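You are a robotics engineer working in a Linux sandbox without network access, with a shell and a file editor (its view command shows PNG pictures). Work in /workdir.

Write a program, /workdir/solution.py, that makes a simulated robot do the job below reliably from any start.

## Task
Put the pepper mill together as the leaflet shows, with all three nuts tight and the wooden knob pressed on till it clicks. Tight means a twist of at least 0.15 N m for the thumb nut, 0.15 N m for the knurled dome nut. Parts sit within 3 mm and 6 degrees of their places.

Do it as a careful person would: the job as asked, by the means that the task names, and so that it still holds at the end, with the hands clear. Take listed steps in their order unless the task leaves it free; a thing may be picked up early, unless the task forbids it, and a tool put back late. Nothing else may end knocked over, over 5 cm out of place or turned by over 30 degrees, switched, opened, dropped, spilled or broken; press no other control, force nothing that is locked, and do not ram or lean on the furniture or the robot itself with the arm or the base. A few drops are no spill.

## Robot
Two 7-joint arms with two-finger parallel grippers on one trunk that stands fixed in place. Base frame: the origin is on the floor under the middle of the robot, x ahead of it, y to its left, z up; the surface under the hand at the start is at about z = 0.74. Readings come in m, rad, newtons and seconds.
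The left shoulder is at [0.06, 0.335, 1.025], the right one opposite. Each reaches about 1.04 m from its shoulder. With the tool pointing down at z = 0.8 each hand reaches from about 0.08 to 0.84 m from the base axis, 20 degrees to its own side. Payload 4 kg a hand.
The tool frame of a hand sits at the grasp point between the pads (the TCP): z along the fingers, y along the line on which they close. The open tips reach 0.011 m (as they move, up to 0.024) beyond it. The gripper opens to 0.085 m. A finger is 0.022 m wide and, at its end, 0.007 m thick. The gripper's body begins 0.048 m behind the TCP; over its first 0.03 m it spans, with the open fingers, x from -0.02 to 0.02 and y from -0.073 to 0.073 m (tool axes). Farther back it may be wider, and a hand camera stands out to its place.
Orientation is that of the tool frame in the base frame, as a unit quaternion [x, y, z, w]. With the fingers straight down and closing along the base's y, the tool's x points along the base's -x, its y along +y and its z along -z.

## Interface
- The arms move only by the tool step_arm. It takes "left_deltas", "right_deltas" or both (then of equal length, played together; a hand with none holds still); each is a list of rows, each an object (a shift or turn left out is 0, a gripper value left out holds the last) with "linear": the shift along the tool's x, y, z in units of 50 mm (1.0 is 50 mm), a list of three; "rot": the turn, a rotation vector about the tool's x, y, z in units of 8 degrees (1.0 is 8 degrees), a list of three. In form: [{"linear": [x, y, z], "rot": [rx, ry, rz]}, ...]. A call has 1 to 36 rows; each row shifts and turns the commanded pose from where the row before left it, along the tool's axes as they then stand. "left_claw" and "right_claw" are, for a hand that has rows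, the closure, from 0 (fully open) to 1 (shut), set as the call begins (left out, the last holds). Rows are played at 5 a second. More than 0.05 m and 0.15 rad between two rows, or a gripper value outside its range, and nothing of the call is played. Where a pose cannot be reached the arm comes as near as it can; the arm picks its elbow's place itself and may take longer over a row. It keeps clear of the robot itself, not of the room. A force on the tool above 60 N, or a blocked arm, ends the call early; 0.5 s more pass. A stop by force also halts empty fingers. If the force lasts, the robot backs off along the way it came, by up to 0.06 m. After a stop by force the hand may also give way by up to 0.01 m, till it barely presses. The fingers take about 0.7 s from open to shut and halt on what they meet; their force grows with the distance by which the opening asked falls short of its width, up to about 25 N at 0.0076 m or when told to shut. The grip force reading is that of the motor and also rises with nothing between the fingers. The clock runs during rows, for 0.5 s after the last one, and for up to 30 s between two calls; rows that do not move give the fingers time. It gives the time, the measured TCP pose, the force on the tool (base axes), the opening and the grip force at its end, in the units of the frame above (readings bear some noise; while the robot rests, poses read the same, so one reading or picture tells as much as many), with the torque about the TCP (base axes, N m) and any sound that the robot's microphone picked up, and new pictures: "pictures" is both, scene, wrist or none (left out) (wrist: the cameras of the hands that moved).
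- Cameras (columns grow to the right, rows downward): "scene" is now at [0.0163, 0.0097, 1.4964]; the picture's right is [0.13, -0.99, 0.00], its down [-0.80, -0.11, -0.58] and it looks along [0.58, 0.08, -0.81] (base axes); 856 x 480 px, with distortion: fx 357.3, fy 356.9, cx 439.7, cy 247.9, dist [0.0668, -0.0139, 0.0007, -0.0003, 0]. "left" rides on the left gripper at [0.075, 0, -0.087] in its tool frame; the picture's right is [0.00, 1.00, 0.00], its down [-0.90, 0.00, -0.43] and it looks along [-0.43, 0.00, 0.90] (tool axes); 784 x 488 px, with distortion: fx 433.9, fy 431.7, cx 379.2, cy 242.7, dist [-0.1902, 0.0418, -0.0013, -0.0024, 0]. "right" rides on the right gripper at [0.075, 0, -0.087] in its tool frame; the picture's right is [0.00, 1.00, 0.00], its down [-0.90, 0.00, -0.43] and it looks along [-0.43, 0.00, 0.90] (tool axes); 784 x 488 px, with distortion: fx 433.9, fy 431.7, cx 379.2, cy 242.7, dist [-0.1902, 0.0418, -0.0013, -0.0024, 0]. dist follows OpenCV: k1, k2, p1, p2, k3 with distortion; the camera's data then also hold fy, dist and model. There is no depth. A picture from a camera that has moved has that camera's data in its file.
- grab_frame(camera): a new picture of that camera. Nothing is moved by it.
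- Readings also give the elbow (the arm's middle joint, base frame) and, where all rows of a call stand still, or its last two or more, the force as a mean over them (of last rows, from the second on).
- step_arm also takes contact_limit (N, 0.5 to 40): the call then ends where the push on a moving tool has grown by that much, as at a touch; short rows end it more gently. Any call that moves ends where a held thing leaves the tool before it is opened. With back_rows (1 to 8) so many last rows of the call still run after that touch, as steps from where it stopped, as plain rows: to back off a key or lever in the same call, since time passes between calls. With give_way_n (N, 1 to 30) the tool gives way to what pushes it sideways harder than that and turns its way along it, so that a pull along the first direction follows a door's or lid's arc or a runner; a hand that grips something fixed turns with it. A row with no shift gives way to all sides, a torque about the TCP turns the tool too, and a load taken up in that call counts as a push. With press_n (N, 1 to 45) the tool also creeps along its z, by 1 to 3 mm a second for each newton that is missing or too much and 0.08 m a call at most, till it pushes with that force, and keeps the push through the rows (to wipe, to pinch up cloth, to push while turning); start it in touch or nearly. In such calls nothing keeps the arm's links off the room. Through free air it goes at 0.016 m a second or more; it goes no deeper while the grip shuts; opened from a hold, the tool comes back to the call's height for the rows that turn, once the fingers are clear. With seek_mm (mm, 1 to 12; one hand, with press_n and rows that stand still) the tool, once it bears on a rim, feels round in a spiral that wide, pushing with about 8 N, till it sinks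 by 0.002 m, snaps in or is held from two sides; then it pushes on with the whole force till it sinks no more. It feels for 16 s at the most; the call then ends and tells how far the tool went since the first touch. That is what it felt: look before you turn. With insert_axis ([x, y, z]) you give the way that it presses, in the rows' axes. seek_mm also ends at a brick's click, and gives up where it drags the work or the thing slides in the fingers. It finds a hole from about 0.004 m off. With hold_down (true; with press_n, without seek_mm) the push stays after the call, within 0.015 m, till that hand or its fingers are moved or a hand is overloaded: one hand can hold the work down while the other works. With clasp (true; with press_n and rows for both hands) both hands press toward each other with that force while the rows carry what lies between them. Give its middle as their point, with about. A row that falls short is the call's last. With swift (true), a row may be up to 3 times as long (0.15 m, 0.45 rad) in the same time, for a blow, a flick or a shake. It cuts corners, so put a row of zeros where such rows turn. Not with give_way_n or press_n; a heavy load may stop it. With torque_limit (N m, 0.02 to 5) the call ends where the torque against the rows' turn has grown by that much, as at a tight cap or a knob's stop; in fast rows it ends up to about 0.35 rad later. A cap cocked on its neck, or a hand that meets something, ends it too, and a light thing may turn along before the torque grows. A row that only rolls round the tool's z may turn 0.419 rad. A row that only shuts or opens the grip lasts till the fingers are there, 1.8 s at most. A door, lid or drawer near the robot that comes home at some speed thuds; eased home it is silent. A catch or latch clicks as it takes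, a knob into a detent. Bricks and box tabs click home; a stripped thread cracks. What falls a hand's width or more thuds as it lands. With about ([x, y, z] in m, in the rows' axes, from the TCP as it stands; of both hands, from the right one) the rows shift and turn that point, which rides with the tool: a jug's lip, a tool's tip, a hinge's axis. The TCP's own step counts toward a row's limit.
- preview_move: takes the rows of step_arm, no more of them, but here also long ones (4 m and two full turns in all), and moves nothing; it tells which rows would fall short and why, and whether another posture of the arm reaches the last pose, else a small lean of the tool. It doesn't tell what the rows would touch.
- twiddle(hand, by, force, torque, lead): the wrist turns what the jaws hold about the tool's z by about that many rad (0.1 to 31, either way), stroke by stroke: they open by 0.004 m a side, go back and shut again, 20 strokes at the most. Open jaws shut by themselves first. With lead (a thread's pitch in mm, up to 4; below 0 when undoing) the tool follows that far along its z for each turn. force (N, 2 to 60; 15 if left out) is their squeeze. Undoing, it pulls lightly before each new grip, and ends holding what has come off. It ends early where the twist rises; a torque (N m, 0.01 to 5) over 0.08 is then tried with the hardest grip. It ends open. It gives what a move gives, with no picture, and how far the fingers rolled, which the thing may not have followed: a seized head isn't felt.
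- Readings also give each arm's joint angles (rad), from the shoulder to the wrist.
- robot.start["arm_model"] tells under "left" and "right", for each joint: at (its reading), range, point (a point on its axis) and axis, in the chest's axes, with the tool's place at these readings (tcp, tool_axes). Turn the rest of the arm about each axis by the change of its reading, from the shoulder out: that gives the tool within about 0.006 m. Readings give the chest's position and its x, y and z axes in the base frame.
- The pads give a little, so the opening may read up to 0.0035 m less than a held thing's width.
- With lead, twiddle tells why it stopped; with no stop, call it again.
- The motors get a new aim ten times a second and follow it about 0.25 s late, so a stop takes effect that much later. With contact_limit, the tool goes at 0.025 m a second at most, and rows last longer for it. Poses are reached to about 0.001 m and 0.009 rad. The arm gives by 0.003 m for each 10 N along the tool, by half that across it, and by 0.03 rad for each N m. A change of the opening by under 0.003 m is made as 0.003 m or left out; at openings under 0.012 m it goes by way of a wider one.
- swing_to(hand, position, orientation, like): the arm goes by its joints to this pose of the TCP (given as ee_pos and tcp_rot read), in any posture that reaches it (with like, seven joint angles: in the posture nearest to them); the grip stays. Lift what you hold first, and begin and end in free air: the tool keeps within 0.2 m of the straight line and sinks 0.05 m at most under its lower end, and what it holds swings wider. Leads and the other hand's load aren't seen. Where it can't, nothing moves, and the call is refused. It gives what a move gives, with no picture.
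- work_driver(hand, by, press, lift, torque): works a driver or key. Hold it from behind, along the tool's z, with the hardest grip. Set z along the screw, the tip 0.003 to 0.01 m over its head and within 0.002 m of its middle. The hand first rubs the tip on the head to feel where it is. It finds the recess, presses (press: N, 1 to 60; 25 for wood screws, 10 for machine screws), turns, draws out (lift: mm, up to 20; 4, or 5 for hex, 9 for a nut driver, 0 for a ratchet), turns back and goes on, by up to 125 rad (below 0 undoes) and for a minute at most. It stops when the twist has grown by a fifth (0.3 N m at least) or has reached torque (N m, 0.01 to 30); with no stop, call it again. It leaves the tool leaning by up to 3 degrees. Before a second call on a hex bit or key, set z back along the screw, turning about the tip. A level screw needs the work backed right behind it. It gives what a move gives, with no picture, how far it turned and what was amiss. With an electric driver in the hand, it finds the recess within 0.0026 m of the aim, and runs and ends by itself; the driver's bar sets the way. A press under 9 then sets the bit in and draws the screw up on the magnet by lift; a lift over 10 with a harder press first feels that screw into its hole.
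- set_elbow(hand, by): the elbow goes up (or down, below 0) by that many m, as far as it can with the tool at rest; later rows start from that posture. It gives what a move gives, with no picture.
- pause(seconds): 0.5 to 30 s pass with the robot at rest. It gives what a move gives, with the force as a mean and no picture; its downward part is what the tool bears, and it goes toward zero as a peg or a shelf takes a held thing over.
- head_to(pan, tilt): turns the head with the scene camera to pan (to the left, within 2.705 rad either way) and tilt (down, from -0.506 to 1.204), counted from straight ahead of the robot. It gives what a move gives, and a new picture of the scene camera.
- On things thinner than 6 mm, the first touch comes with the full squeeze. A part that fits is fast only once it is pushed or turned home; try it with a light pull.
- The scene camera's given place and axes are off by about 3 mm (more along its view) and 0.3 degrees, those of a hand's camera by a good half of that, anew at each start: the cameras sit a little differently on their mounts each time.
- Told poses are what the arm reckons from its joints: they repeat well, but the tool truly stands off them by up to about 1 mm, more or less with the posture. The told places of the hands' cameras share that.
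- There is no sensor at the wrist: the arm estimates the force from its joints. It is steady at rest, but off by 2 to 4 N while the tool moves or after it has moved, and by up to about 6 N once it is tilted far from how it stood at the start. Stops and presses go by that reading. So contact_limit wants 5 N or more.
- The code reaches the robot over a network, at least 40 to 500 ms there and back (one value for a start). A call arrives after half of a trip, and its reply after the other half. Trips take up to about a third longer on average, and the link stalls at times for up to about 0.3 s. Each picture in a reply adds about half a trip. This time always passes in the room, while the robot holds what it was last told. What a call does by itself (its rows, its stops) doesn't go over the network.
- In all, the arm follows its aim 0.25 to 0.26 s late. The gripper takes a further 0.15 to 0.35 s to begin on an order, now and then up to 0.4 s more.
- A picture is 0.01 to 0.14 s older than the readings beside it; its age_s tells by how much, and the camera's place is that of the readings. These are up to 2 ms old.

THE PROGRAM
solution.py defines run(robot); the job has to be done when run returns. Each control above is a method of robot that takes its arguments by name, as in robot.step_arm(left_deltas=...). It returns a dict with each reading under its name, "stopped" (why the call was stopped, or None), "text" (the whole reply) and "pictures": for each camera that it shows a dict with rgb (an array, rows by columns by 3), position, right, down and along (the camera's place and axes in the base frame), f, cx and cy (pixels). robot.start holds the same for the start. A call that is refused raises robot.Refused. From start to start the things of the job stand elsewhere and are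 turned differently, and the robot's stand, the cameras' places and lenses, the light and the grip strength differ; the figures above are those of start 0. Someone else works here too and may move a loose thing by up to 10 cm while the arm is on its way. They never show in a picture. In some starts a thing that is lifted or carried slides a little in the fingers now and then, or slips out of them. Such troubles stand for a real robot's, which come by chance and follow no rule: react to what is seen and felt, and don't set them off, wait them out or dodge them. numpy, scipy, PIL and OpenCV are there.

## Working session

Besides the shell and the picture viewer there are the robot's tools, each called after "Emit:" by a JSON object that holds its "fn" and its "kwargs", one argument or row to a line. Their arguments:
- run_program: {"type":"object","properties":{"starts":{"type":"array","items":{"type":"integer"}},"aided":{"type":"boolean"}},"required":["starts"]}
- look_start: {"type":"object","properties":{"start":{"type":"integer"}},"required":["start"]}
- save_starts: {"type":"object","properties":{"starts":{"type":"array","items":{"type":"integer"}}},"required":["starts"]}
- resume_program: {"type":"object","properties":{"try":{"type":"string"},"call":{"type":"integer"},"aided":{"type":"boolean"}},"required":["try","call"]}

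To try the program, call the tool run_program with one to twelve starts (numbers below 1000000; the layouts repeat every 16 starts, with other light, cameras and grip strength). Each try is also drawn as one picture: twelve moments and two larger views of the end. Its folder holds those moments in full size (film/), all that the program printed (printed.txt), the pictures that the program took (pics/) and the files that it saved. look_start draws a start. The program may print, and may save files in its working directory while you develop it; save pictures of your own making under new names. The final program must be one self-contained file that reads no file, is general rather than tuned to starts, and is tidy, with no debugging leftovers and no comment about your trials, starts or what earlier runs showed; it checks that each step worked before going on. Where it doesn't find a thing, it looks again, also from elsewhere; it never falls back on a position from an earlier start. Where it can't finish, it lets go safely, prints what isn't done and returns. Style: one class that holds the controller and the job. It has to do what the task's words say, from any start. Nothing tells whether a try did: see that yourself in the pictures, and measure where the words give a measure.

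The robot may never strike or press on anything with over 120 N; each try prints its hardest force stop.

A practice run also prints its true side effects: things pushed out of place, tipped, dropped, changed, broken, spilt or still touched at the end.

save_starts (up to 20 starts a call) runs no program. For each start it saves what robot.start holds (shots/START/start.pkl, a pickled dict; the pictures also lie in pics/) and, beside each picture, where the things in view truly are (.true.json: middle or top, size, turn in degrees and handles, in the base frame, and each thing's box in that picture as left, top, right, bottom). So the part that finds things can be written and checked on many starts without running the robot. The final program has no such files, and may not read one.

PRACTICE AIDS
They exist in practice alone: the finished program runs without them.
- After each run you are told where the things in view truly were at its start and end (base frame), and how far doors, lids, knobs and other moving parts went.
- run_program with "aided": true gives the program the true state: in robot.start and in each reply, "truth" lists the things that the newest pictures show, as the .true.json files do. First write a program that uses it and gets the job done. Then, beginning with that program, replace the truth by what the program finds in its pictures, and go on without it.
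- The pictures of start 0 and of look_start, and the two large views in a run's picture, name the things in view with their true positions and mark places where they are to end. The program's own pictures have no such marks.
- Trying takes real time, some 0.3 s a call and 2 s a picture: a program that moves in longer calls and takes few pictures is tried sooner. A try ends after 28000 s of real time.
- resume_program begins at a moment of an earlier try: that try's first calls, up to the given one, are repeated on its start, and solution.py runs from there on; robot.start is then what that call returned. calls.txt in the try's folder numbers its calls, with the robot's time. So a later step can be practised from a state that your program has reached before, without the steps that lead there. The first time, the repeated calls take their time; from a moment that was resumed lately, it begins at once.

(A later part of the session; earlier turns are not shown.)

Emit:
{"fn": "run_program", "kwargs": {
  "starts": [2,7,17,19,20,21,22,24,26,28,29,31],
  "aided": true
}}

```text
start 2: the program ran to its end; ended at 284 s after 212 calls; force stops 0; side effects: none; picture: runs/009_start2/film.png
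truly, at the start (base frame, m): pepper mill case middle [0.576, 0.025, 0.807], turned -85.0 degrees; mill drawer middle [0.523, 0.461, 0.763], turned -169.0 degrees; square outer burr middle [0.464, 0.15, 0.755], turned -147.0 degrees; mill shaft middle [0.677, 0.232, 0.803], turned -90.0 degrees; cone burr middle [0.638, 0.316, 0.769], turned -61.0 degrees; copper hopper middle [0.864, 0.29, 0.76], turned -5.0 degrees; mill bridge middle [0.687, -0.298, 0.76], turned -90.0 degrees; brass bush middle [0.638, -0.209, 0.756], turned 123.0 degrees; steel collar middle [0.575, -0.3, 0.752], turned -90.0 degrees; mill crank middle [0.635, -0.292, 0.769], turned -90.0 degrees; thumb nut middle [0.526, -0.412, 0.755], turned -146.0 degrees; thumb nut middle [0.358, -0.26, 0.747], turned -21.0 degrees; knurled dome nut middle [0.615, -0.418, 0.757], turned 90.0 degrees; wooden crank knob middle [0.567, -0.218, 0.765], turned 100.0 degrees; ribbed white board middle [0.595, -0.3, 0.75], turned -90.0 degrees; large white board middle [0.592, 0.322, 0.759], turned -90.0 degrees
truly, at the end (base frame, m): pepper mill case middle [0.583, 0.027, 0.807], turned -85.0 degrees; mill drawer middle [0.568, 0.027, 0.765], turned -85.0 degrees; square outer burr middle [0.464, 0.15, 0.755], turned -147.0 degrees; mill shaft middle [0.558, 0.039, 0.844], turned 173.0 degrees; cone burr middle [0.638, 0.316, 0.769], turned -61.0 degrees; mill bridge middle [0.558, 0.036, 0.819], turned 95.0 degrees; brass bush middle [0.588, 0.018, 0.81], turned 16.0 degrees; steel collar middle [0.602, 0.012, 0.822], turned -172.0 degrees; mill crank middle [0.509, -0.087, 0.75], turned 36.0 degrees; thumb nut middle [0.526, -0.412, 0.755], turned -146.0 degrees; thumb nut middle [0.358, -0.26, 0.747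], turned -21.0 degrees; knurled dome nut middle [0.563, -0.019, 0.835], turned 136.0 degrees; wooden crank knob middle [0.582, -0.107, 0.757], turned 88.0 degrees; mill leaflet middle [0.856, 0.008, 0.873], turned -94.0 degrees; ribbed white board middle [0.595, -0.3, 0.75], turned -90.0 degrees; large white board middle [0.592, 0.322, 0.759], turned -90.0 degrees
truly, parts that move: white cake box right back ear turns from 90 (shut) to 0 (open) degrees: 0 at the start, 0 to 0 on the way, 0 at the end; white cake box right lid wing turns from 90 (shut) to 0 (open) degrees: 0 at the start, 0 to 0 on the way, 0 at the end
wall 688.603933095932

start 7: the program ran to its end; ended at 524 s after 207 calls; force stops 0; side effects: none; picture: runs/009_start7/film.png
truly, at the start (base frame, m): pepper mill case middle [0.583, 0.017, 0.807], turned -57.0 degrees; mill drawer middle [0.452, 0.414, 0.763], turned 55.0 degrees; square outer burr middle [0.462, 0.265, 0.76], turned -160.0 degrees; mill shaft middle [0.68, 0.26, 0.803], turned -90.0 degrees; cone burr middle [0.688, 0.213, 0.764], turned 118.0 degrees; copper hopper middle [0.684, 0.388, 0.768], turned -151.0 degrees; mill bridge middle [0.687, -0.248, 0.76], turned -90.0 degrees; brass bush middle [0.611, -0.327, 0.756], turned 46.0 degrees; steel collar middle [0.575, -0.25, 0.752], turned -90.0 degrees; mill crank middle [0.635, -0.242, 0.769], turned -90.0 degrees; thumb nut middle [0.506, -0.324, 0.755], turned 16.0 degrees; thumb nut middle [0.356, -0.261, 0.747], turned 25.0 degrees; knurled dome nut middle [0.539, -0.368, 0.757], turned 21.0 degrees; wooden crank knob middle [0.413, -0.025, 0.757], turned 22.0 degrees; large white board middle [0.595, 0.35, 0.759], turned -90.0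 degrees; ribbed white board middle [0.595, -0.25, 0.75], turned -90.0 degrees
truly, at the end (base frame, m): pepper mill case middle [0.582, 0.019, 0.807], turned -57.0 degrees; mill drawer middle [0.452, 0.414, 0.763], turned 55.0 degrees; square outer burr middle [0.462, 0.265, 0.76], turned -160.0 degrees; mill shaft middle [0.578, 0.016, 0.845], turned 108.0 degrees; cone burr middle [0.688, 0.213, 0.764], turned 118.0 degrees; copper hopper middle [0.684, 0.388, 0.768], turned -151.0 degrees; mill bridge middle [0.579, 0.016, 0.859], turned 123.0 degrees; brass bush middle [0.579, 0.016, 0.863], turned 92.0 degrees; steel collar middle [0.579, 0.015, 0.876], turned -52.0 degrees; mill crank middle [0.592, -0.02, 0.893], turned -70.0 degrees; thumb nut middle [0.506, -0.324, 0.755], turned 16.0 degrees; thumb nut middle [0.356, -0.261, 0.747], turned 25.0 degrees; knurled dome nut middle [0.579, 0.015, 0.898], turned 64.0 degrees; wooden crank knob middle [0.727, 0.082, 0.753], turned -113.0 degrees; mill leaflet middle [0.854, 0.033, 0.873], turned -92.0 degrees; ribbed white board middle [0.595, -0.25, 0.75], turned -90.0 degrees
wall 1209.5878176689148

start 17: the program ran to its end; ended at 13 s after 10 calls; force stops 0; side effects: none; picture: runs/009_start17/film.png
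truly, at the start (base frame, m): pepper mill case middle [0.557, -0.027, 0.807], turned -66.0 degrees; mill drawer middle [0.48, 0.335, 0.765], turned -20.0 degrees; square outer burr middle [0.506, 0.124, 0.762], turned 54.0 degrees; mill shaft middle [0.68, 0.16, 0.803], turned -90.0 degrees; cone burr middle [0.327, 0.122, 0.761], turned -122.0 degrees; copper hopper middle [0.717, 0.345, 0.766], turned 169.0 degrees; mill bridge middle [0.687, -0.348, 0.76], turned -90.0 degrees; brass bush middle [0.644, -0.175, 0.748], turned -133.0 degrees; steel collar middle [0.575, -0.35, 0.752], turned -90.0 degrees; mill crank middle [0.635, -0.342, 0.769], turned -90.0 degrees; thumb nut middle [0.396, -0.2, 0.747], turned -70.0 degrees; thumb nut middle [0.536, -0.263, 0.755], turned 33.0 degrees; knurled dome nut middle [0.752, -0.381, 0.749], turned 103.0 degrees; wooden crank knob middle [0.484, -0.415, 0.765], turned -130.0 degrees; ribbed white board middle [0.595, -0.35, 0.75], turned -90.0 degrees; large white board middle [0.595, 0.25, 0.759], turned -90.0 degrees
truly, at the end (base frame, m): pepper mill case middle [0.557, -0.027, 0.807], turned -66.0 degrees; mill drawer middle [0.48, 0.335, 0.765], turned -20.0 degrees; square outer burr middle [0.506, 0.124, 0.762], turned 54.0 degrees; mill shaft middle [0.68, 0.16, 0.803], turned -90.0 degrees; cone burr middle [0.327, 0.122, 0.761], turned -122.0 degrees; copper hopper middle [0.717, 0.345, 0.766], turned 169.0 degrees; mill bridge middle [0.687, -0.348, 0.76], turned -90.0 degrees; brass bush middle [0.644, -0.175, 0.748], turned -133.0 degrees; steel collar middle [0.575, -0.35, 0.752], turned -90.0 degrees; mill crank middle [0.635, -0.342, 0.769], turned -90.0 degrees; thumb nut middle [0.396, -0.2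, 0.747], turned -70.0 degrees; thumb nut middle [0.536, -0.263, 0.755], turned 33.0 degrees; knurled dome nut middle [0.752, -0.381, 0.749], turned 103.0 degrees; wooden crank knob middle [0.484, -0.415, 0.765], turned -130.0 degrees; large white board middle [0.595, 0.25, 0.759], turned -90.0 degrees; ribbed white board middle [0.595, -0.35, 0.75], turned -90.0 degrees
wall 32.16040825843811

start 19: the program ran to its end; ended at 18 s after 10 calls; force stops 0; side effects: none; picture: runs/009_start19/film.png
truly, at the start (base frame, m): pepper mill case middle [0.535, 0.022, 0.807], turned -102.0 degrees; mill drawer middle [0.526, 0.377, 0.765], turned -167.0 degrees; square outer burr middle [0.57, 0.217, 0.763], turned -48.0 degrees; mill shaft middle [0.665, 0.271, 0.803], turned -75.0 degrees; cone burr middle [0.649, 0.155, 0.761], turned 89.0 degrees; copper hopper middle [0.643, 0.445, 0.768], turned 2.0 degrees; mill bridge middle [0.687, -0.298, 0.76], turned -90.0 degrees; brass bush middle [0.637, -0.133, 0.748], turned -147.0 degrees; steel collar middle [0.575, -0.3, 0.752], turned -90.0 degrees; mill crank middle [0.635, -0.292, 0.769], turned -90.0 degrees; thumb nut middle [0.459, -0.117, 0.747], turned 85.0 degrees; thumb nut middle [0.501, -0.373, 0.755], turned 142.0 degrees; knurled dome nut middle [0.587, -0.113, 0.749], turned -156.0 degrees; wooden crank knob middle [0.347, -0.105, 0.757], turned 151.0 degrees; large white board middle [0.559, 0.335, 0.759], turned -75.0 degrees; ribbed white board middle [0.595, -0.3, 0.75], turned -90.0 degrees
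truly, at the end (base frame, m): pepper mill case middle [0.535, 0.022, 0.807], turned -102.0 degrees; mill drawer middle [0.526, 0.377, 0.765], turned -167.0 degrees; square outer burr middle [0.57, 0.217, 0.763], turned -48.0 degrees; mill shaft middle [0.665, 0.271, 0.803], turned -75.0 degrees; cone burr middle [0.649, 0.155, 0.761], turned 89.0 degrees; copper hopper middle [0.643, 0.445, 0.768], turned 2.0 degrees; mill bridge middle [0.687, -0.298, 0.76], turned -90.0 degrees; brass bush middle [0.637, -0.133, 0.748], turned -147.0 degrees; steel collar middle [0.575, -0.3, 0.752], turned -90.0 degrees; mill crank middle [0.635, -0.292, 0.769], turned -90.0 degrees; thumb nut middle [0.459, -0.117, 0.747], turned 85.0 degrees; thumb nut middle [0.501, -0.373, 0.755], turned 142.0 degrees; knurled dome nut middle [0.587, -0.113, 0.749], turned -156.0 degrees; wooden crank knob middle [0.347, -0.105, 0.757], turned 151.0 degrees; large white board middle [0.559, 0.335, 0.759], turned -75.0 degrees; ribbed white board middle [0.595, -0.3, 0.75], turned -90.0 degrees
wall 33.79843592643738

start 20: the program ran to its end; ended at 12 s after 10 calls; force stops 0; side effects: none; picture: runs/009_start20/film.png
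truly, at the start (base frame, m): pepper mill case middle [0.571, 0.066, 0.807], turned -89.0 degrees; mill drawer middle [0.474, 0.458, 0.765], turned 68.0 degrees; square outer burr middle [0.446, 0.332, 0.761], turned -167.0 degrees; mill shaft middle [0.662, 0.327, 0.803], turned -84.0 degrees; cone burr middle [0.614, 0.529, 0.769], turned 161.0 degrees; copper hopper middle [0.79, 0.418, 0.76], turned 35.0 degrees; mill bridge middle [0.687, -0.198, 0.76], turned -90.0 degrees; brass bush middle [0.742, -0.222, 0.748], turned 19.0 degrees; steel collar middle [0.575, -0.2, 0.752], turned -90.0 degrees; mill crank middle [0.635, -0.192, 0.769], turned -90.0 degrees; thumb nut middle [0.407, 0.187, 0.747], turned 170.0 degrees; thumb nut middle [0.619, -0.288, 0.755], turned 172.0 degrees; knurled dome nut middle [0.497, -0.3, 0.757], turned -125.0 degrees; wooden crank knob middle [0.691, -0.314, 0.765], turned 178.0 degrees; ribbed white board middle [0.595, -0.2, 0.75], turned -90.0 degrees; folded orange t-shirt middle [0.555, -0.474, 0.771], turned -89.0 degrees
truly, at the end (base frame, m): pepper mill case middle [0.571, 0.066, 0.807], turned -89.0 degrees; mill drawer middle [0.474, 0.458, 0.765], turned 68.0 degrees; square outer burr middle [0.446, 0.332, 0.761], turned -167.0 degrees; mill shaft middle [0.662, 0.327, 0.803], turned -84.0 degrees; cone burr middle [0.614, 0.529, 0.769], turned 161.0 degrees; copper hopper middle [0.79, 0.418, 0.76], turned 35.0 degrees; mill bridge middle [0.687, -0.198, 0.76], turned -90.0 degrees; brass bush middle [0.742, -0.222, 0.748], turned 19.0 degrees; steel collar middle [0.575, -0.2, 0.752], turned -90.0 degrees; mill crank middle [0.635, -0.192, 0.769], turned -90.0 degrees; thumb nut middle [0.407, 0.187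, 0.747], turned 170.0 degrees; thumb nut middle [0.619, -0.288, 0.755], turned 172.0 degrees; knurled dome nut middle [0.497, -0.3, 0.757], turned -125.0 degrees; wooden crank knob middle [0.691, -0.314, 0.765], turned 178.0 degrees; ribbed white board middle [0.595, -0.2, 0.75], turned -90.0 degrees; large white board middle [0.568, 0.407, 0.759], turned -84.0 degrees
wall 30.295563220977783

start 21: the program ran to its end; ended at 12 s after 10 calls; force stops 0; side effects: none; picture: runs/009_start21/film.png
truly, at the start (base frame, m): pepper mill case middle [0.587, 0.022, 0.807], turned -80.0 degrees; mill drawer middle [0.517, 0.418, 0.764], turned -20.0 degrees; square outer burr middle [0.453, 0.227, 0.755], turned -41.0 degrees; mill shaft middle [0.73, 0.26, 0.803], turned -90.0 degrees; cone burr middle [0.509, 0.3, 0.765], turned -69.0 degrees; copper hopper middle [0.699, 0.454, 0.768], turned 169.0 degrees; mill bridge middle [0.737, -0.248, 0.76], turned -90.0 degrees; brass bush middle [0.582, -0.279, 0.756], turned 88.0 degrees; steel collar middle [0.625, -0.25, 0.752], turned -90.0 degrees; mill crank middle [0.685, -0.242, 0.769], turned -90.0 degrees; thumb nut middle [0.41, -0.027, 0.747], turned 140.0 degrees; thumb nut middle [0.718, -0.003, 0.747], turned 127.0 degrees; knurled dome nut middle [0.648, -0.103, 0.749], turned 180.0 degrees; wooden crank knob middle [0.596, -0.104, 0.757], turned 75.0 degrees; ribbed white board middle [0.645, -0.25, 0.75], turned -90.0 degrees; folded orange t-shirt middle [0.605, -0.525, 0.771], turned -89.0 degrees
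truly, at the end (base frame, m): pepper mill case middle [0.587, 0.022, 0.807], turned -80.0 degrees; mill drawer middle [0.517, 0.418, 0.764], turned -20.0 degrees; square outer burr middle [0.453, 0.227, 0.755], turned -41.0 degrees; mill shaft middle [0.73, 0.26, 0.803], turned -90.0 degrees; cone burr middle [0.509, 0.3, 0.765], turned -69.0 degrees; copper hopper middle [0.699, 0.454, 0.768], turned 169.0 degrees; mill bridge middle [0.737, -0.248, 0.76], turned -90.0 degrees; brass bush middle [0.582, -0.279, 0.756], turned 88.0 degrees; steel collar middle [0.625, -0.25, 0.752], turned -90.0 degrees; mill crank middle [0.685, -0.242, 0.769], turned -90.0 degrees; thumb nut middle [0.41, -0.027, 0.747], turned 140.0 degrees; thumb nut middle [0.718, -0.003, 0.747], turned 127.0 degrees; knurled dome nut middle [0.648, -0.103, 0.749], turned 180.0 degrees; wooden crank knob middle [0.596, -0.104, 0.757], turned 75.0 degrees; ribbed white board middle [0.645, -0.25, 0.75], turned -90.0 degrees; large white board middle [0.645, 0.35, 0.759], turned -90.0 degrees
wall 28.533474683761597

start 22: the program ran to its end; ended at 13 s after 10 calls; force stops 0; side effects: none; picture: runs/009_start22/film.png
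truly, at the start (base frame, m): pepper mill case middle [0.589, -0.067, 0.807], turned -87.0 degrees; mill drawer middle [0.515, 0.377, 0.763], turned -171.0 degrees; square outer burr middle [0.526, 0.149, 0.763], turned -89.0 degrees; mill shaft middle [0.712, 0.171, 0.803], turned -82.0 degrees; cone burr middle [0.662, 0.293, 0.769], turned 92.0 degrees; copper hopper middle [0.81, 0.291, 0.76], turned 91.0 degrees; mill bridge middle [0.737, -0.348, 0.76], turned -90.0 degrees; brass bush middle [0.744, -0.191, 0.748], turned 163.0 degrees; steel collar middle [0.625, -0.35, 0.752], turned -90.0 degrees; mill crank middle [0.685, -0.342, 0.769], turned -90.0 degrees; thumb nut middle [0.813, -0.321, 0.747], turned -6.0 degrees; thumb nut middle [0.627, -0.271, 0.755], turned 162.0 degrees; knurled dome nut middle [0.519, -0.173, 0.749], turned -137.0 degrees; wooden crank knob middle [0.503, -0.234, 0.757], turned -48.0 degrees; large white board middle [0.616, 0.249, 0.759], turned -82.0 degrees
truly, at the end (base frame, m): pepper mill case middle [0.589, -0.067, 0.807], turned -87.0 degrees; mill drawer middle [0.515, 0.377, 0.763], turned -171.0 degrees; square outer burr middle [0.526, 0.149, 0.763], turned -89.0 degrees; mill shaft middle [0.712, 0.171, 0.803], turned -82.0 degrees; cone burr middle [0.662, 0.293, 0.769], turned 92.0 degrees; copper hopper middle [0.81, 0.291, 0.76], turned 91.0 degrees; mill bridge middle [0.737, -0.348, 0.76], turned -90.0 degrees; brass bush middle [0.744, -0.191, 0.748], turned 163.0 degrees; steel collar middle [0.625, -0.35, 0.752], turned -90.0 degrees; mill crank middle [0.685, -0.342, 0.769], turned -90.0 degrees; thumb nut middle [0.813, -0.321, 0.747], turned -6.0 degrees; thumb nut middle [0.627, -0.271,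 0.755], turned 162.0 degrees; knurled dome nut middle [0.519, -0.173, 0.749], turned -137.0 degrees; wooden crank knob middle [0.503, -0.234, 0.757], turned -48.0 degrees; large white board middle [0.616, 0.249, 0.759], turned -82.0 degrees; ribbed white board middle [0.645, -0.35, 0.75], turned -90.0 degrees
wall 30.79229211807251

start 24: the program ran to its end; ended at 15 s after 10 calls; force stops 0; side effects: none; picture: runs/009_start24/film.png
truly, at the start (base frame, m): pepper mill case middle [0.671, 0.061, 0.807], turned -90.0 degrees; mill drawer middle [0.632, 0.373, 0.765], turned -87.0 degrees; square outer burr middle [0.767, 0.493, 0.755], turned 83.0 degrees; mill shaft middle [0.767, 0.231, 0.803], turned -87.0 degrees; cone burr middle [0.603, 0.255, 0.769], turned 130.0 degrees; copper hopper middle [0.766, 0.396, 0.768], turned -140.0 degrees; mill bridge middle [0.787, -0.248, 0.76], turned -90.0 degrees; brass bush middle [0.547, -0.269, 0.748], turned 168.0 degrees; steel collar middle [0.675, -0.25, 0.752], turned -90.0 degrees; mill crank middle [0.735, -0.242, 0.769], turned -90.0 degrees; thumb nut middle [0.623, -0.323, 0.755], turned -15.0 degrees; thumb nut middle [0.762, -0.085, 0.747], turned 150.0 degrees; knurled dome nut middle [0.446, -0.228, 0.749], turned 144.0 degrees; wooden crank knob middle [0.481, -0.367, 0.757], turned 33.0 degrees; ribbed white board middle [0.695, -0.25, 0.75], turned -90.0 degrees; folded orange t-shirt middle [0.655, -0.524, 0.771], turned -89.0 degrees
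truly, at the end (base frame, m): pepper mill case middle [0.671, 0.061, 0.807], turned -90.0 degrees; mill drawer middle [0.632, 0.373, 0.765], turned -87.0 degrees; square outer burr middle [0.767, 0.493, 0.755], turned 83.0 degrees; mill shaft middle [0.767, 0.231, 0.803], turned -87.0 degrees; cone burr middle [0.603, 0.255, 0.769], turned 130.0 degrees; copper hopper middle [0.766, 0.396, 0.768], turned -140.0 degrees; mill bridge middle [0.787, -0.248, 0.76], turned -90.0 degrees; brass bush middle [0.547, -0.269, 0.748], turned 168.0 degrees; steel collar middle [0.675, -0.25, 0.752], turned -90.0 degrees; mill crank middle [0.735, -0.242, 0.769], turned -90.0 degrees; thumb nut middle [0.623, -0.323, 0.755], turned -15.0 degrees; thumb nut middle [0.762, -0.085, 0.747], turned 150.0 degrees; knurled dome nut middle [0.446, -0.228, 0.749], turned 144.0 degrees; wooden crank knob middle [0.481, -0.367, 0.757], turned 33.0 degrees; large white board middle [0.678, 0.317, 0.759], turned -87.0 degrees; ribbed white board middle [0.695, -0.25, 0.75], turned -90.0 degrees
wall 35.59159731864929

start 26: the program ran to its end; ended at 15 s after 10 calls; force stops 0; side effects: none; picture: runs/009_start26/film.png
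truly, at the start (base frame, m): pepper mill case middle [0.582, 0.116, 0.807], turned -90.0 degrees; mill drawer middle [0.493, 0.417, 0.765], turned 114.0 degrees; square outer burr middle [0.677, 0.355, 0.763], turned 60.0 degrees; mill shaft middle [0.692, 0.307, 0.803], turned -97.0 degrees; cone burr middle [0.674, 0.263, 0.765], turned 51.0 degrees; copper hopper middle [0.804, 0.427, 0.76], turned 113.0 degrees; mill bridge middle [0.737, -0.198, 0.76], turned -90.0 degrees; brass bush middle [0.666, -0.269, 0.756], turned -26.0 degrees; steel collar middle [0.625, -0.2, 0.752], turned -90.0 degrees; mill crank middle [0.685, -0.192, 0.769], turned -90.0 degrees; thumb nut middle [0.806, -0.153, 0.747], turned -151.0 degrees; thumb nut middle [0.686, -0.032, 0.747], turned 139.0 degrees; knurled dome nut middle [0.661, -0.096, 0.757], turned 13.0 degrees; wooden crank knob middle [0.497, -0.003, 0.757], turned -11.0 degrees; large white board middle [0.618, 0.406, 0.759], turned -97.0 degrees; ribbed white board middle [0.645, -0.2, 0.75], turned -90.0 degrees
truly, at the end (base frame, m): pepper mill case middle [0.582, 0.116, 0.807], turned -90.0 degrees; mill drawer middle [0.493, 0.417, 0.765], turned 114.0 degrees; square outer burr middle [0.677, 0.355, 0.763], turned 60.0 degrees; mill shaft middle [0.692, 0.307, 0.803], turned -97.0 degrees; cone burr middle [0.674, 0.263, 0.765], turned 51.0 degrees; copper hopper middle [0.804, 0.427, 0.76], turned 113.0 degrees; mill bridge middle [0.737, -0.198, 0.76], turned -90.0 degrees; brass bush middle [0.666, -0.269, 0.756], turned -26.0 degrees; steel collar middle [0.625, -0.2, 0.752], turned -90.0 degrees; mill crank middle [0.685, -0.192, 0.769], turned -90.0 degrees; thumb nut middle [0.806, -0.153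, 0.747], turned -151.0 degrees; thumb nut middle [0.686, -0.032, 0.747], turned 139.0 degrees; knurled dome nut middle [0.661, -0.096, 0.757], turned 13.0 degrees; wooden crank knob middle [0.497, -0.003, 0.757], turned -11.0 degrees; ribbed white board middle [0.645, -0.2, 0.75], turned -90.0 degrees; large white board middle [0.618, 0.406, 0.759], turned -97.0 degrees
wall 34.129964113235474

start 28: the program ran to its end; ended at 12 s after 10 calls; force stops 0; side effects: none; picture: runs/009_start28/film.png
truly, at the start (base frame, m): pepper mill case middle [0.53, 0.036, 0.807], turned -90.0 degrees; mill drawer middle [0.347, 0.312, 0.757], turned -171.0 degrees; square outer burr middle [0.453, 0.306, 0.763], turned 89.0 degrees; mill shaft middle [0.626, 0.218, 0.803], turned -105.0 degrees; cone burr middle [0.472, 0.21, 0.764], turned -15.0 degrees; copper hopper middle [0.704, 0.324, 0.766], turned 126.0 degrees; mill bridge middle [0.687, -0.298, 0.76], turned -90.0 degrees; brass bush middle [0.661, -0.068, 0.748], turned 33.0 degrees; steel collar middle [0.575, -0.3, 0.752], turned -90.0 degrees; mill crank middle [0.635, -0.292, 0.769], turned -90.0 degrees; thumb nut middle [0.53, -0.351, 0.755], turned 36.0 degrees; thumb nut middle [0.64, -0.428, 0.751], turned -6.0 degrees; knurled dome nut middle [0.673, -0.172, 0.755], turned 60.0 degrees; wooden crank knob middle [0.458, -0.366, 0.752], turned -119.0 degrees; ribbed white board middle [0.595, -0.3, 0.75], turned -90.0 degrees; large white board middle [0.567, 0.326, 0.759], turned -105.0 degrees
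truly, at the end (base frame, m): pepper mill case middle [0.53, 0.036, 0.807], turned -90.0 degrees; mill drawer middle [0.347, 0.312, 0.757], turned -171.0 degrees; square outer burr middle [0.453, 0.306, 0.763], turned 89.0 degrees; mill shaft middle [0.626, 0.218, 0.803], turned -105.0 degrees; cone burr middle [0.472, 0.21, 0.764], turned -15.0 degrees; copper hopper middle [0.704, 0.324, 0.766], turned 126.0 degrees; mill bridge middle [0.687, -0.298, 0.76], turned -90.0 degrees; brass bush middle [0.661, -0.068, 0.748], turned 33.0 degrees; steel collar middle [0.575, -0.3, 0.752], turned -90.0 degrees; mill crank middle [0.635, -0.292, 0.769], turned -90.0 degrees; thumb nut middle [0.53, -0.351, 0.755], turned 36.0 degrees; thumb nut middle [0.64, -0.428, 0.751], turned -6.0 degrees; knurled dome nut middle [0.673, -0.172, 0.755], turned 60.0 degrees; wooden crank knob middle [0.458, -0.366, 0.752], turned -119.0 degrees; large white board middle [0.567, 0.326, 0.759], turned -105.0 degrees; ribbed white board middle [0.595, -0.3, 0.75], turned -90.0 degrees
wall 31.694490909576416

start 29: the program ran to its end; ended at 14 s after 10 calls; force stops 0; side effects: none; picture: runs/009_start29/film.png
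truly, at the start (base frame, m): pepper mill case middle [0.541, -0.034, 0.807], turned -104.0 degrees; mill drawer middle [0.453, 0.36, 0.765], turned 119.0 degrees; square outer burr middle [0.624, 0.436, 0.763], turned -105.0 degrees; mill shaft middle [0.657, 0.257, 0.803], turned -87.0 degrees; cone burr middle [0.596, 0.227, 0.769], turned -137.0 degrees; copper hopper middle [0.378, 0.189, 0.76], turned -127.0 degrees; mill bridge middle [0.687, -0.298, 0.76], turned -90.0 degrees; brass bush middle [0.376, -0.418, 0.748], turned -23.0 degrees; steel collar middle [0.575, -0.3, 0.752], turned -90.0 degrees; mill crank middle [0.635, -0.292, 0.769], turned -90.0 degrees; thumb nut middle [0.484, -0.358, 0.755], turned -53.0 degrees; thumb nut middle [0.483, -0.215, 0.755], turned -145.0 degrees; knurled dome nut middle [0.762, -0.316, 0.749], turned 41.0 degrees; wooden crank knob middle [0.562, -0.38, 0.765], turned 25.0 degrees; ribbed white board middle [0.595, -0.3, 0.75], turned -90.0 degrees; folded orange t-shirt middle [0.555, -0.574, 0.771], turned -89.0 degrees
truly, at the end (base frame, m): pepper mill case middle [0.541, -0.034, 0.807], turned -104.0 degrees; mill drawer middle [0.453, 0.36, 0.765], turned 119.0 degrees; square outer burr middle [0.624, 0.436, 0.763], turned -105.0 degrees; mill shaft middle [0.657, 0.257, 0.803], turned -87.0 degrees; cone burr middle [0.596, 0.227, 0.769], turned -137.0 degrees; copper hopper middle [0.378, 0.189, 0.76], turned -127.0 degrees; mill bridge middle [0.687, -0.298, 0.76], turned -90.0 degrees; brass bush middle [0.376, -0.418, 0.748], turned -23.0 degrees; steel collar middle [0.575, -0.3, 0.752], turned -90.0 degrees; mill crank middle [0.635, -0.292, 0.769], turned -90.0 degrees; thumb nut middle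 [0.484, -0.358, 0.755], turned -53.0 degrees; thumb nut middle [0.483, -0.215, 0.755], turned -145.0 degrees; knurled dome nut middle [0.762, -0.316, 0.749], turned 41.0 degrees; wooden crank knob middle [0.562, -0.38, 0.765], turned 25.0 degrees; large white board middle [0.568, 0.342, 0.759], turned -87.0 degrees; ribbed white board middle [0.595, -0.3, 0.75], turned -90.0 degrees
wall 32.93059945106506

start 31: the program ran to its end; ended at 12 s after 10 calls; force stops 0; side effects: none; picture: runs/009_start31/film.png
truly, at the start (base frame, m): pepper mill case middle [0.583, 0.067, 0.807], turned -93.0 degrees; mill drawer middle [0.527, 0.474, 0.765], turned 87.0 degrees; square outer burr middle [0.553, 0.329, 0.763], turned 57.0 degrees; mill shaft middle [0.703, 0.286, 0.803], turned -88.0 degrees; cone burr middle [0.715, 0.206, 0.761], turned -111.0 degrees; copper hopper middle [0.893, 0.377, 0.76], turned 143.0 degrees; mill bridge middle [0.737, -0.248, 0.76], turned -90.0 degrees; brass bush middle [0.612, -0.192, 0.756], turned 54.0 degrees; steel collar middle [0.625, -0.25, 0.752], turned -90.0 degrees; mill crank middle [0.685, -0.242, 0.769], turned -90.0 degrees; thumb nut middle [0.579, -0.069, 0.747], turned 108.0 degrees; thumb nut middle [0.709, -0.157, 0.755], turned -73.0 degrees; knurled dome nut middle [0.639, -0.379, 0.754], turned -155.0 degrees; wooden crank knob middle [0.796, -0.246, 0.757], turned 172.0 degrees; ribbed white board middle [0.645, -0.25, 0.75], turned -90.0 degrees; folded orange t-shirt middle [0.605, -0.524, 0.771], turned -89.0 degrees
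truly, at the end (base frame, m): pepper mill case middle [0.583, 0.067, 0.807], turned -93.0 degrees; mill drawer middle [0.527, 0.474, 0.765], turned 87.0 degrees; square outer burr middle [0.553, 0.329, 0.763], turned 57.0 degrees; mill shaft middle [0.703, 0.286, 0.803], turned -88.0 degrees; cone burr middle [0.715, 0.206, 0.761], turned -111.0 degrees; copper hopper middle [0.893, 0.377, 0.76], turned 143.0 degrees; mill bridge middle [0.737, -0.248, 0.76], turned -90.0 degrees; brass bush middle [0.612, -0.192, 0.756], turned 54.0 degrees; steel collar middle [0.625, -0.25, 0.752], turned -90.0 degrees; mill crank middle [0.685, -0.242, 0.769], turned -90.0 degrees; thumb nut middle [0.579, -0.069, 0.747], turned 108.0 degrees; thumb nut middle [0.709, -0.157, 0.755], turned -73.0 degrees; knurled dome nut middle [0.639, -0.379, 0.754], turned -155.0 degrees; wooden crank knob middle [0.796, -0.246, 0.757], turned 172.0 degrees; ribbed white board middle [0.645, -0.25, 0.75], turned -90.0 degrees; large white board middle [0.614, 0.372, 0.759], turned -88.0 degrees
wall 31.567644357681274
```

```bash
cd /workdir; ls; ls src dev runs; wc -l src/* dev/*.py; nproc; free -g
```

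```text
dev
pics
runs
shots
solution.py
src
start0
dev:
base.py
build.sh
collect.py
crops.py
explore.py
fit0.py
fit1.py
gv.py
lib.py
meas.py
mont.py
pad0.py
pad1.py
rec.py
sets.py
t1.py
truth.py
tune.py

runs:
002_start0
003_start0
004_start0
005_start11
005_start12
005_start14
005_start9
006_start0
007_start0
008_start0
009_start17
009_start19
009_start2
009_start20
009_start21
009_start22
009_start24
009_start26
009_start28
009_start29
009_start31
009_start7

src:
a_geometry.py
b_parts.py
c_vision.py
k_control.py
  246 src/a_geometry.py
  138 src/b_parts.py
  200 src/c_vision.py
  120 src/k_control.py
   54 dev/base.py
   34 dev/collect.py
   16 dev/crops.py
  176 dev/explore.py
   11 dev/fit0.py
   11 dev/fit1.py
   11 dev/gv.py
   55 dev/lib.py
   32 dev/meas.py
   15 dev/mont.py
   12 dev/pad0.py
   25 dev/pad1.py
   28 dev/rec.py
   23 dev/sets.py
   32 dev/t1.py
   15 dev/truth.py
   56 dev/tune.py
 1310 total
2
               total        used        free      shared  buff/cache   available
Mem:               3           0           3           0           0           3
Swap:              0           0           0
```

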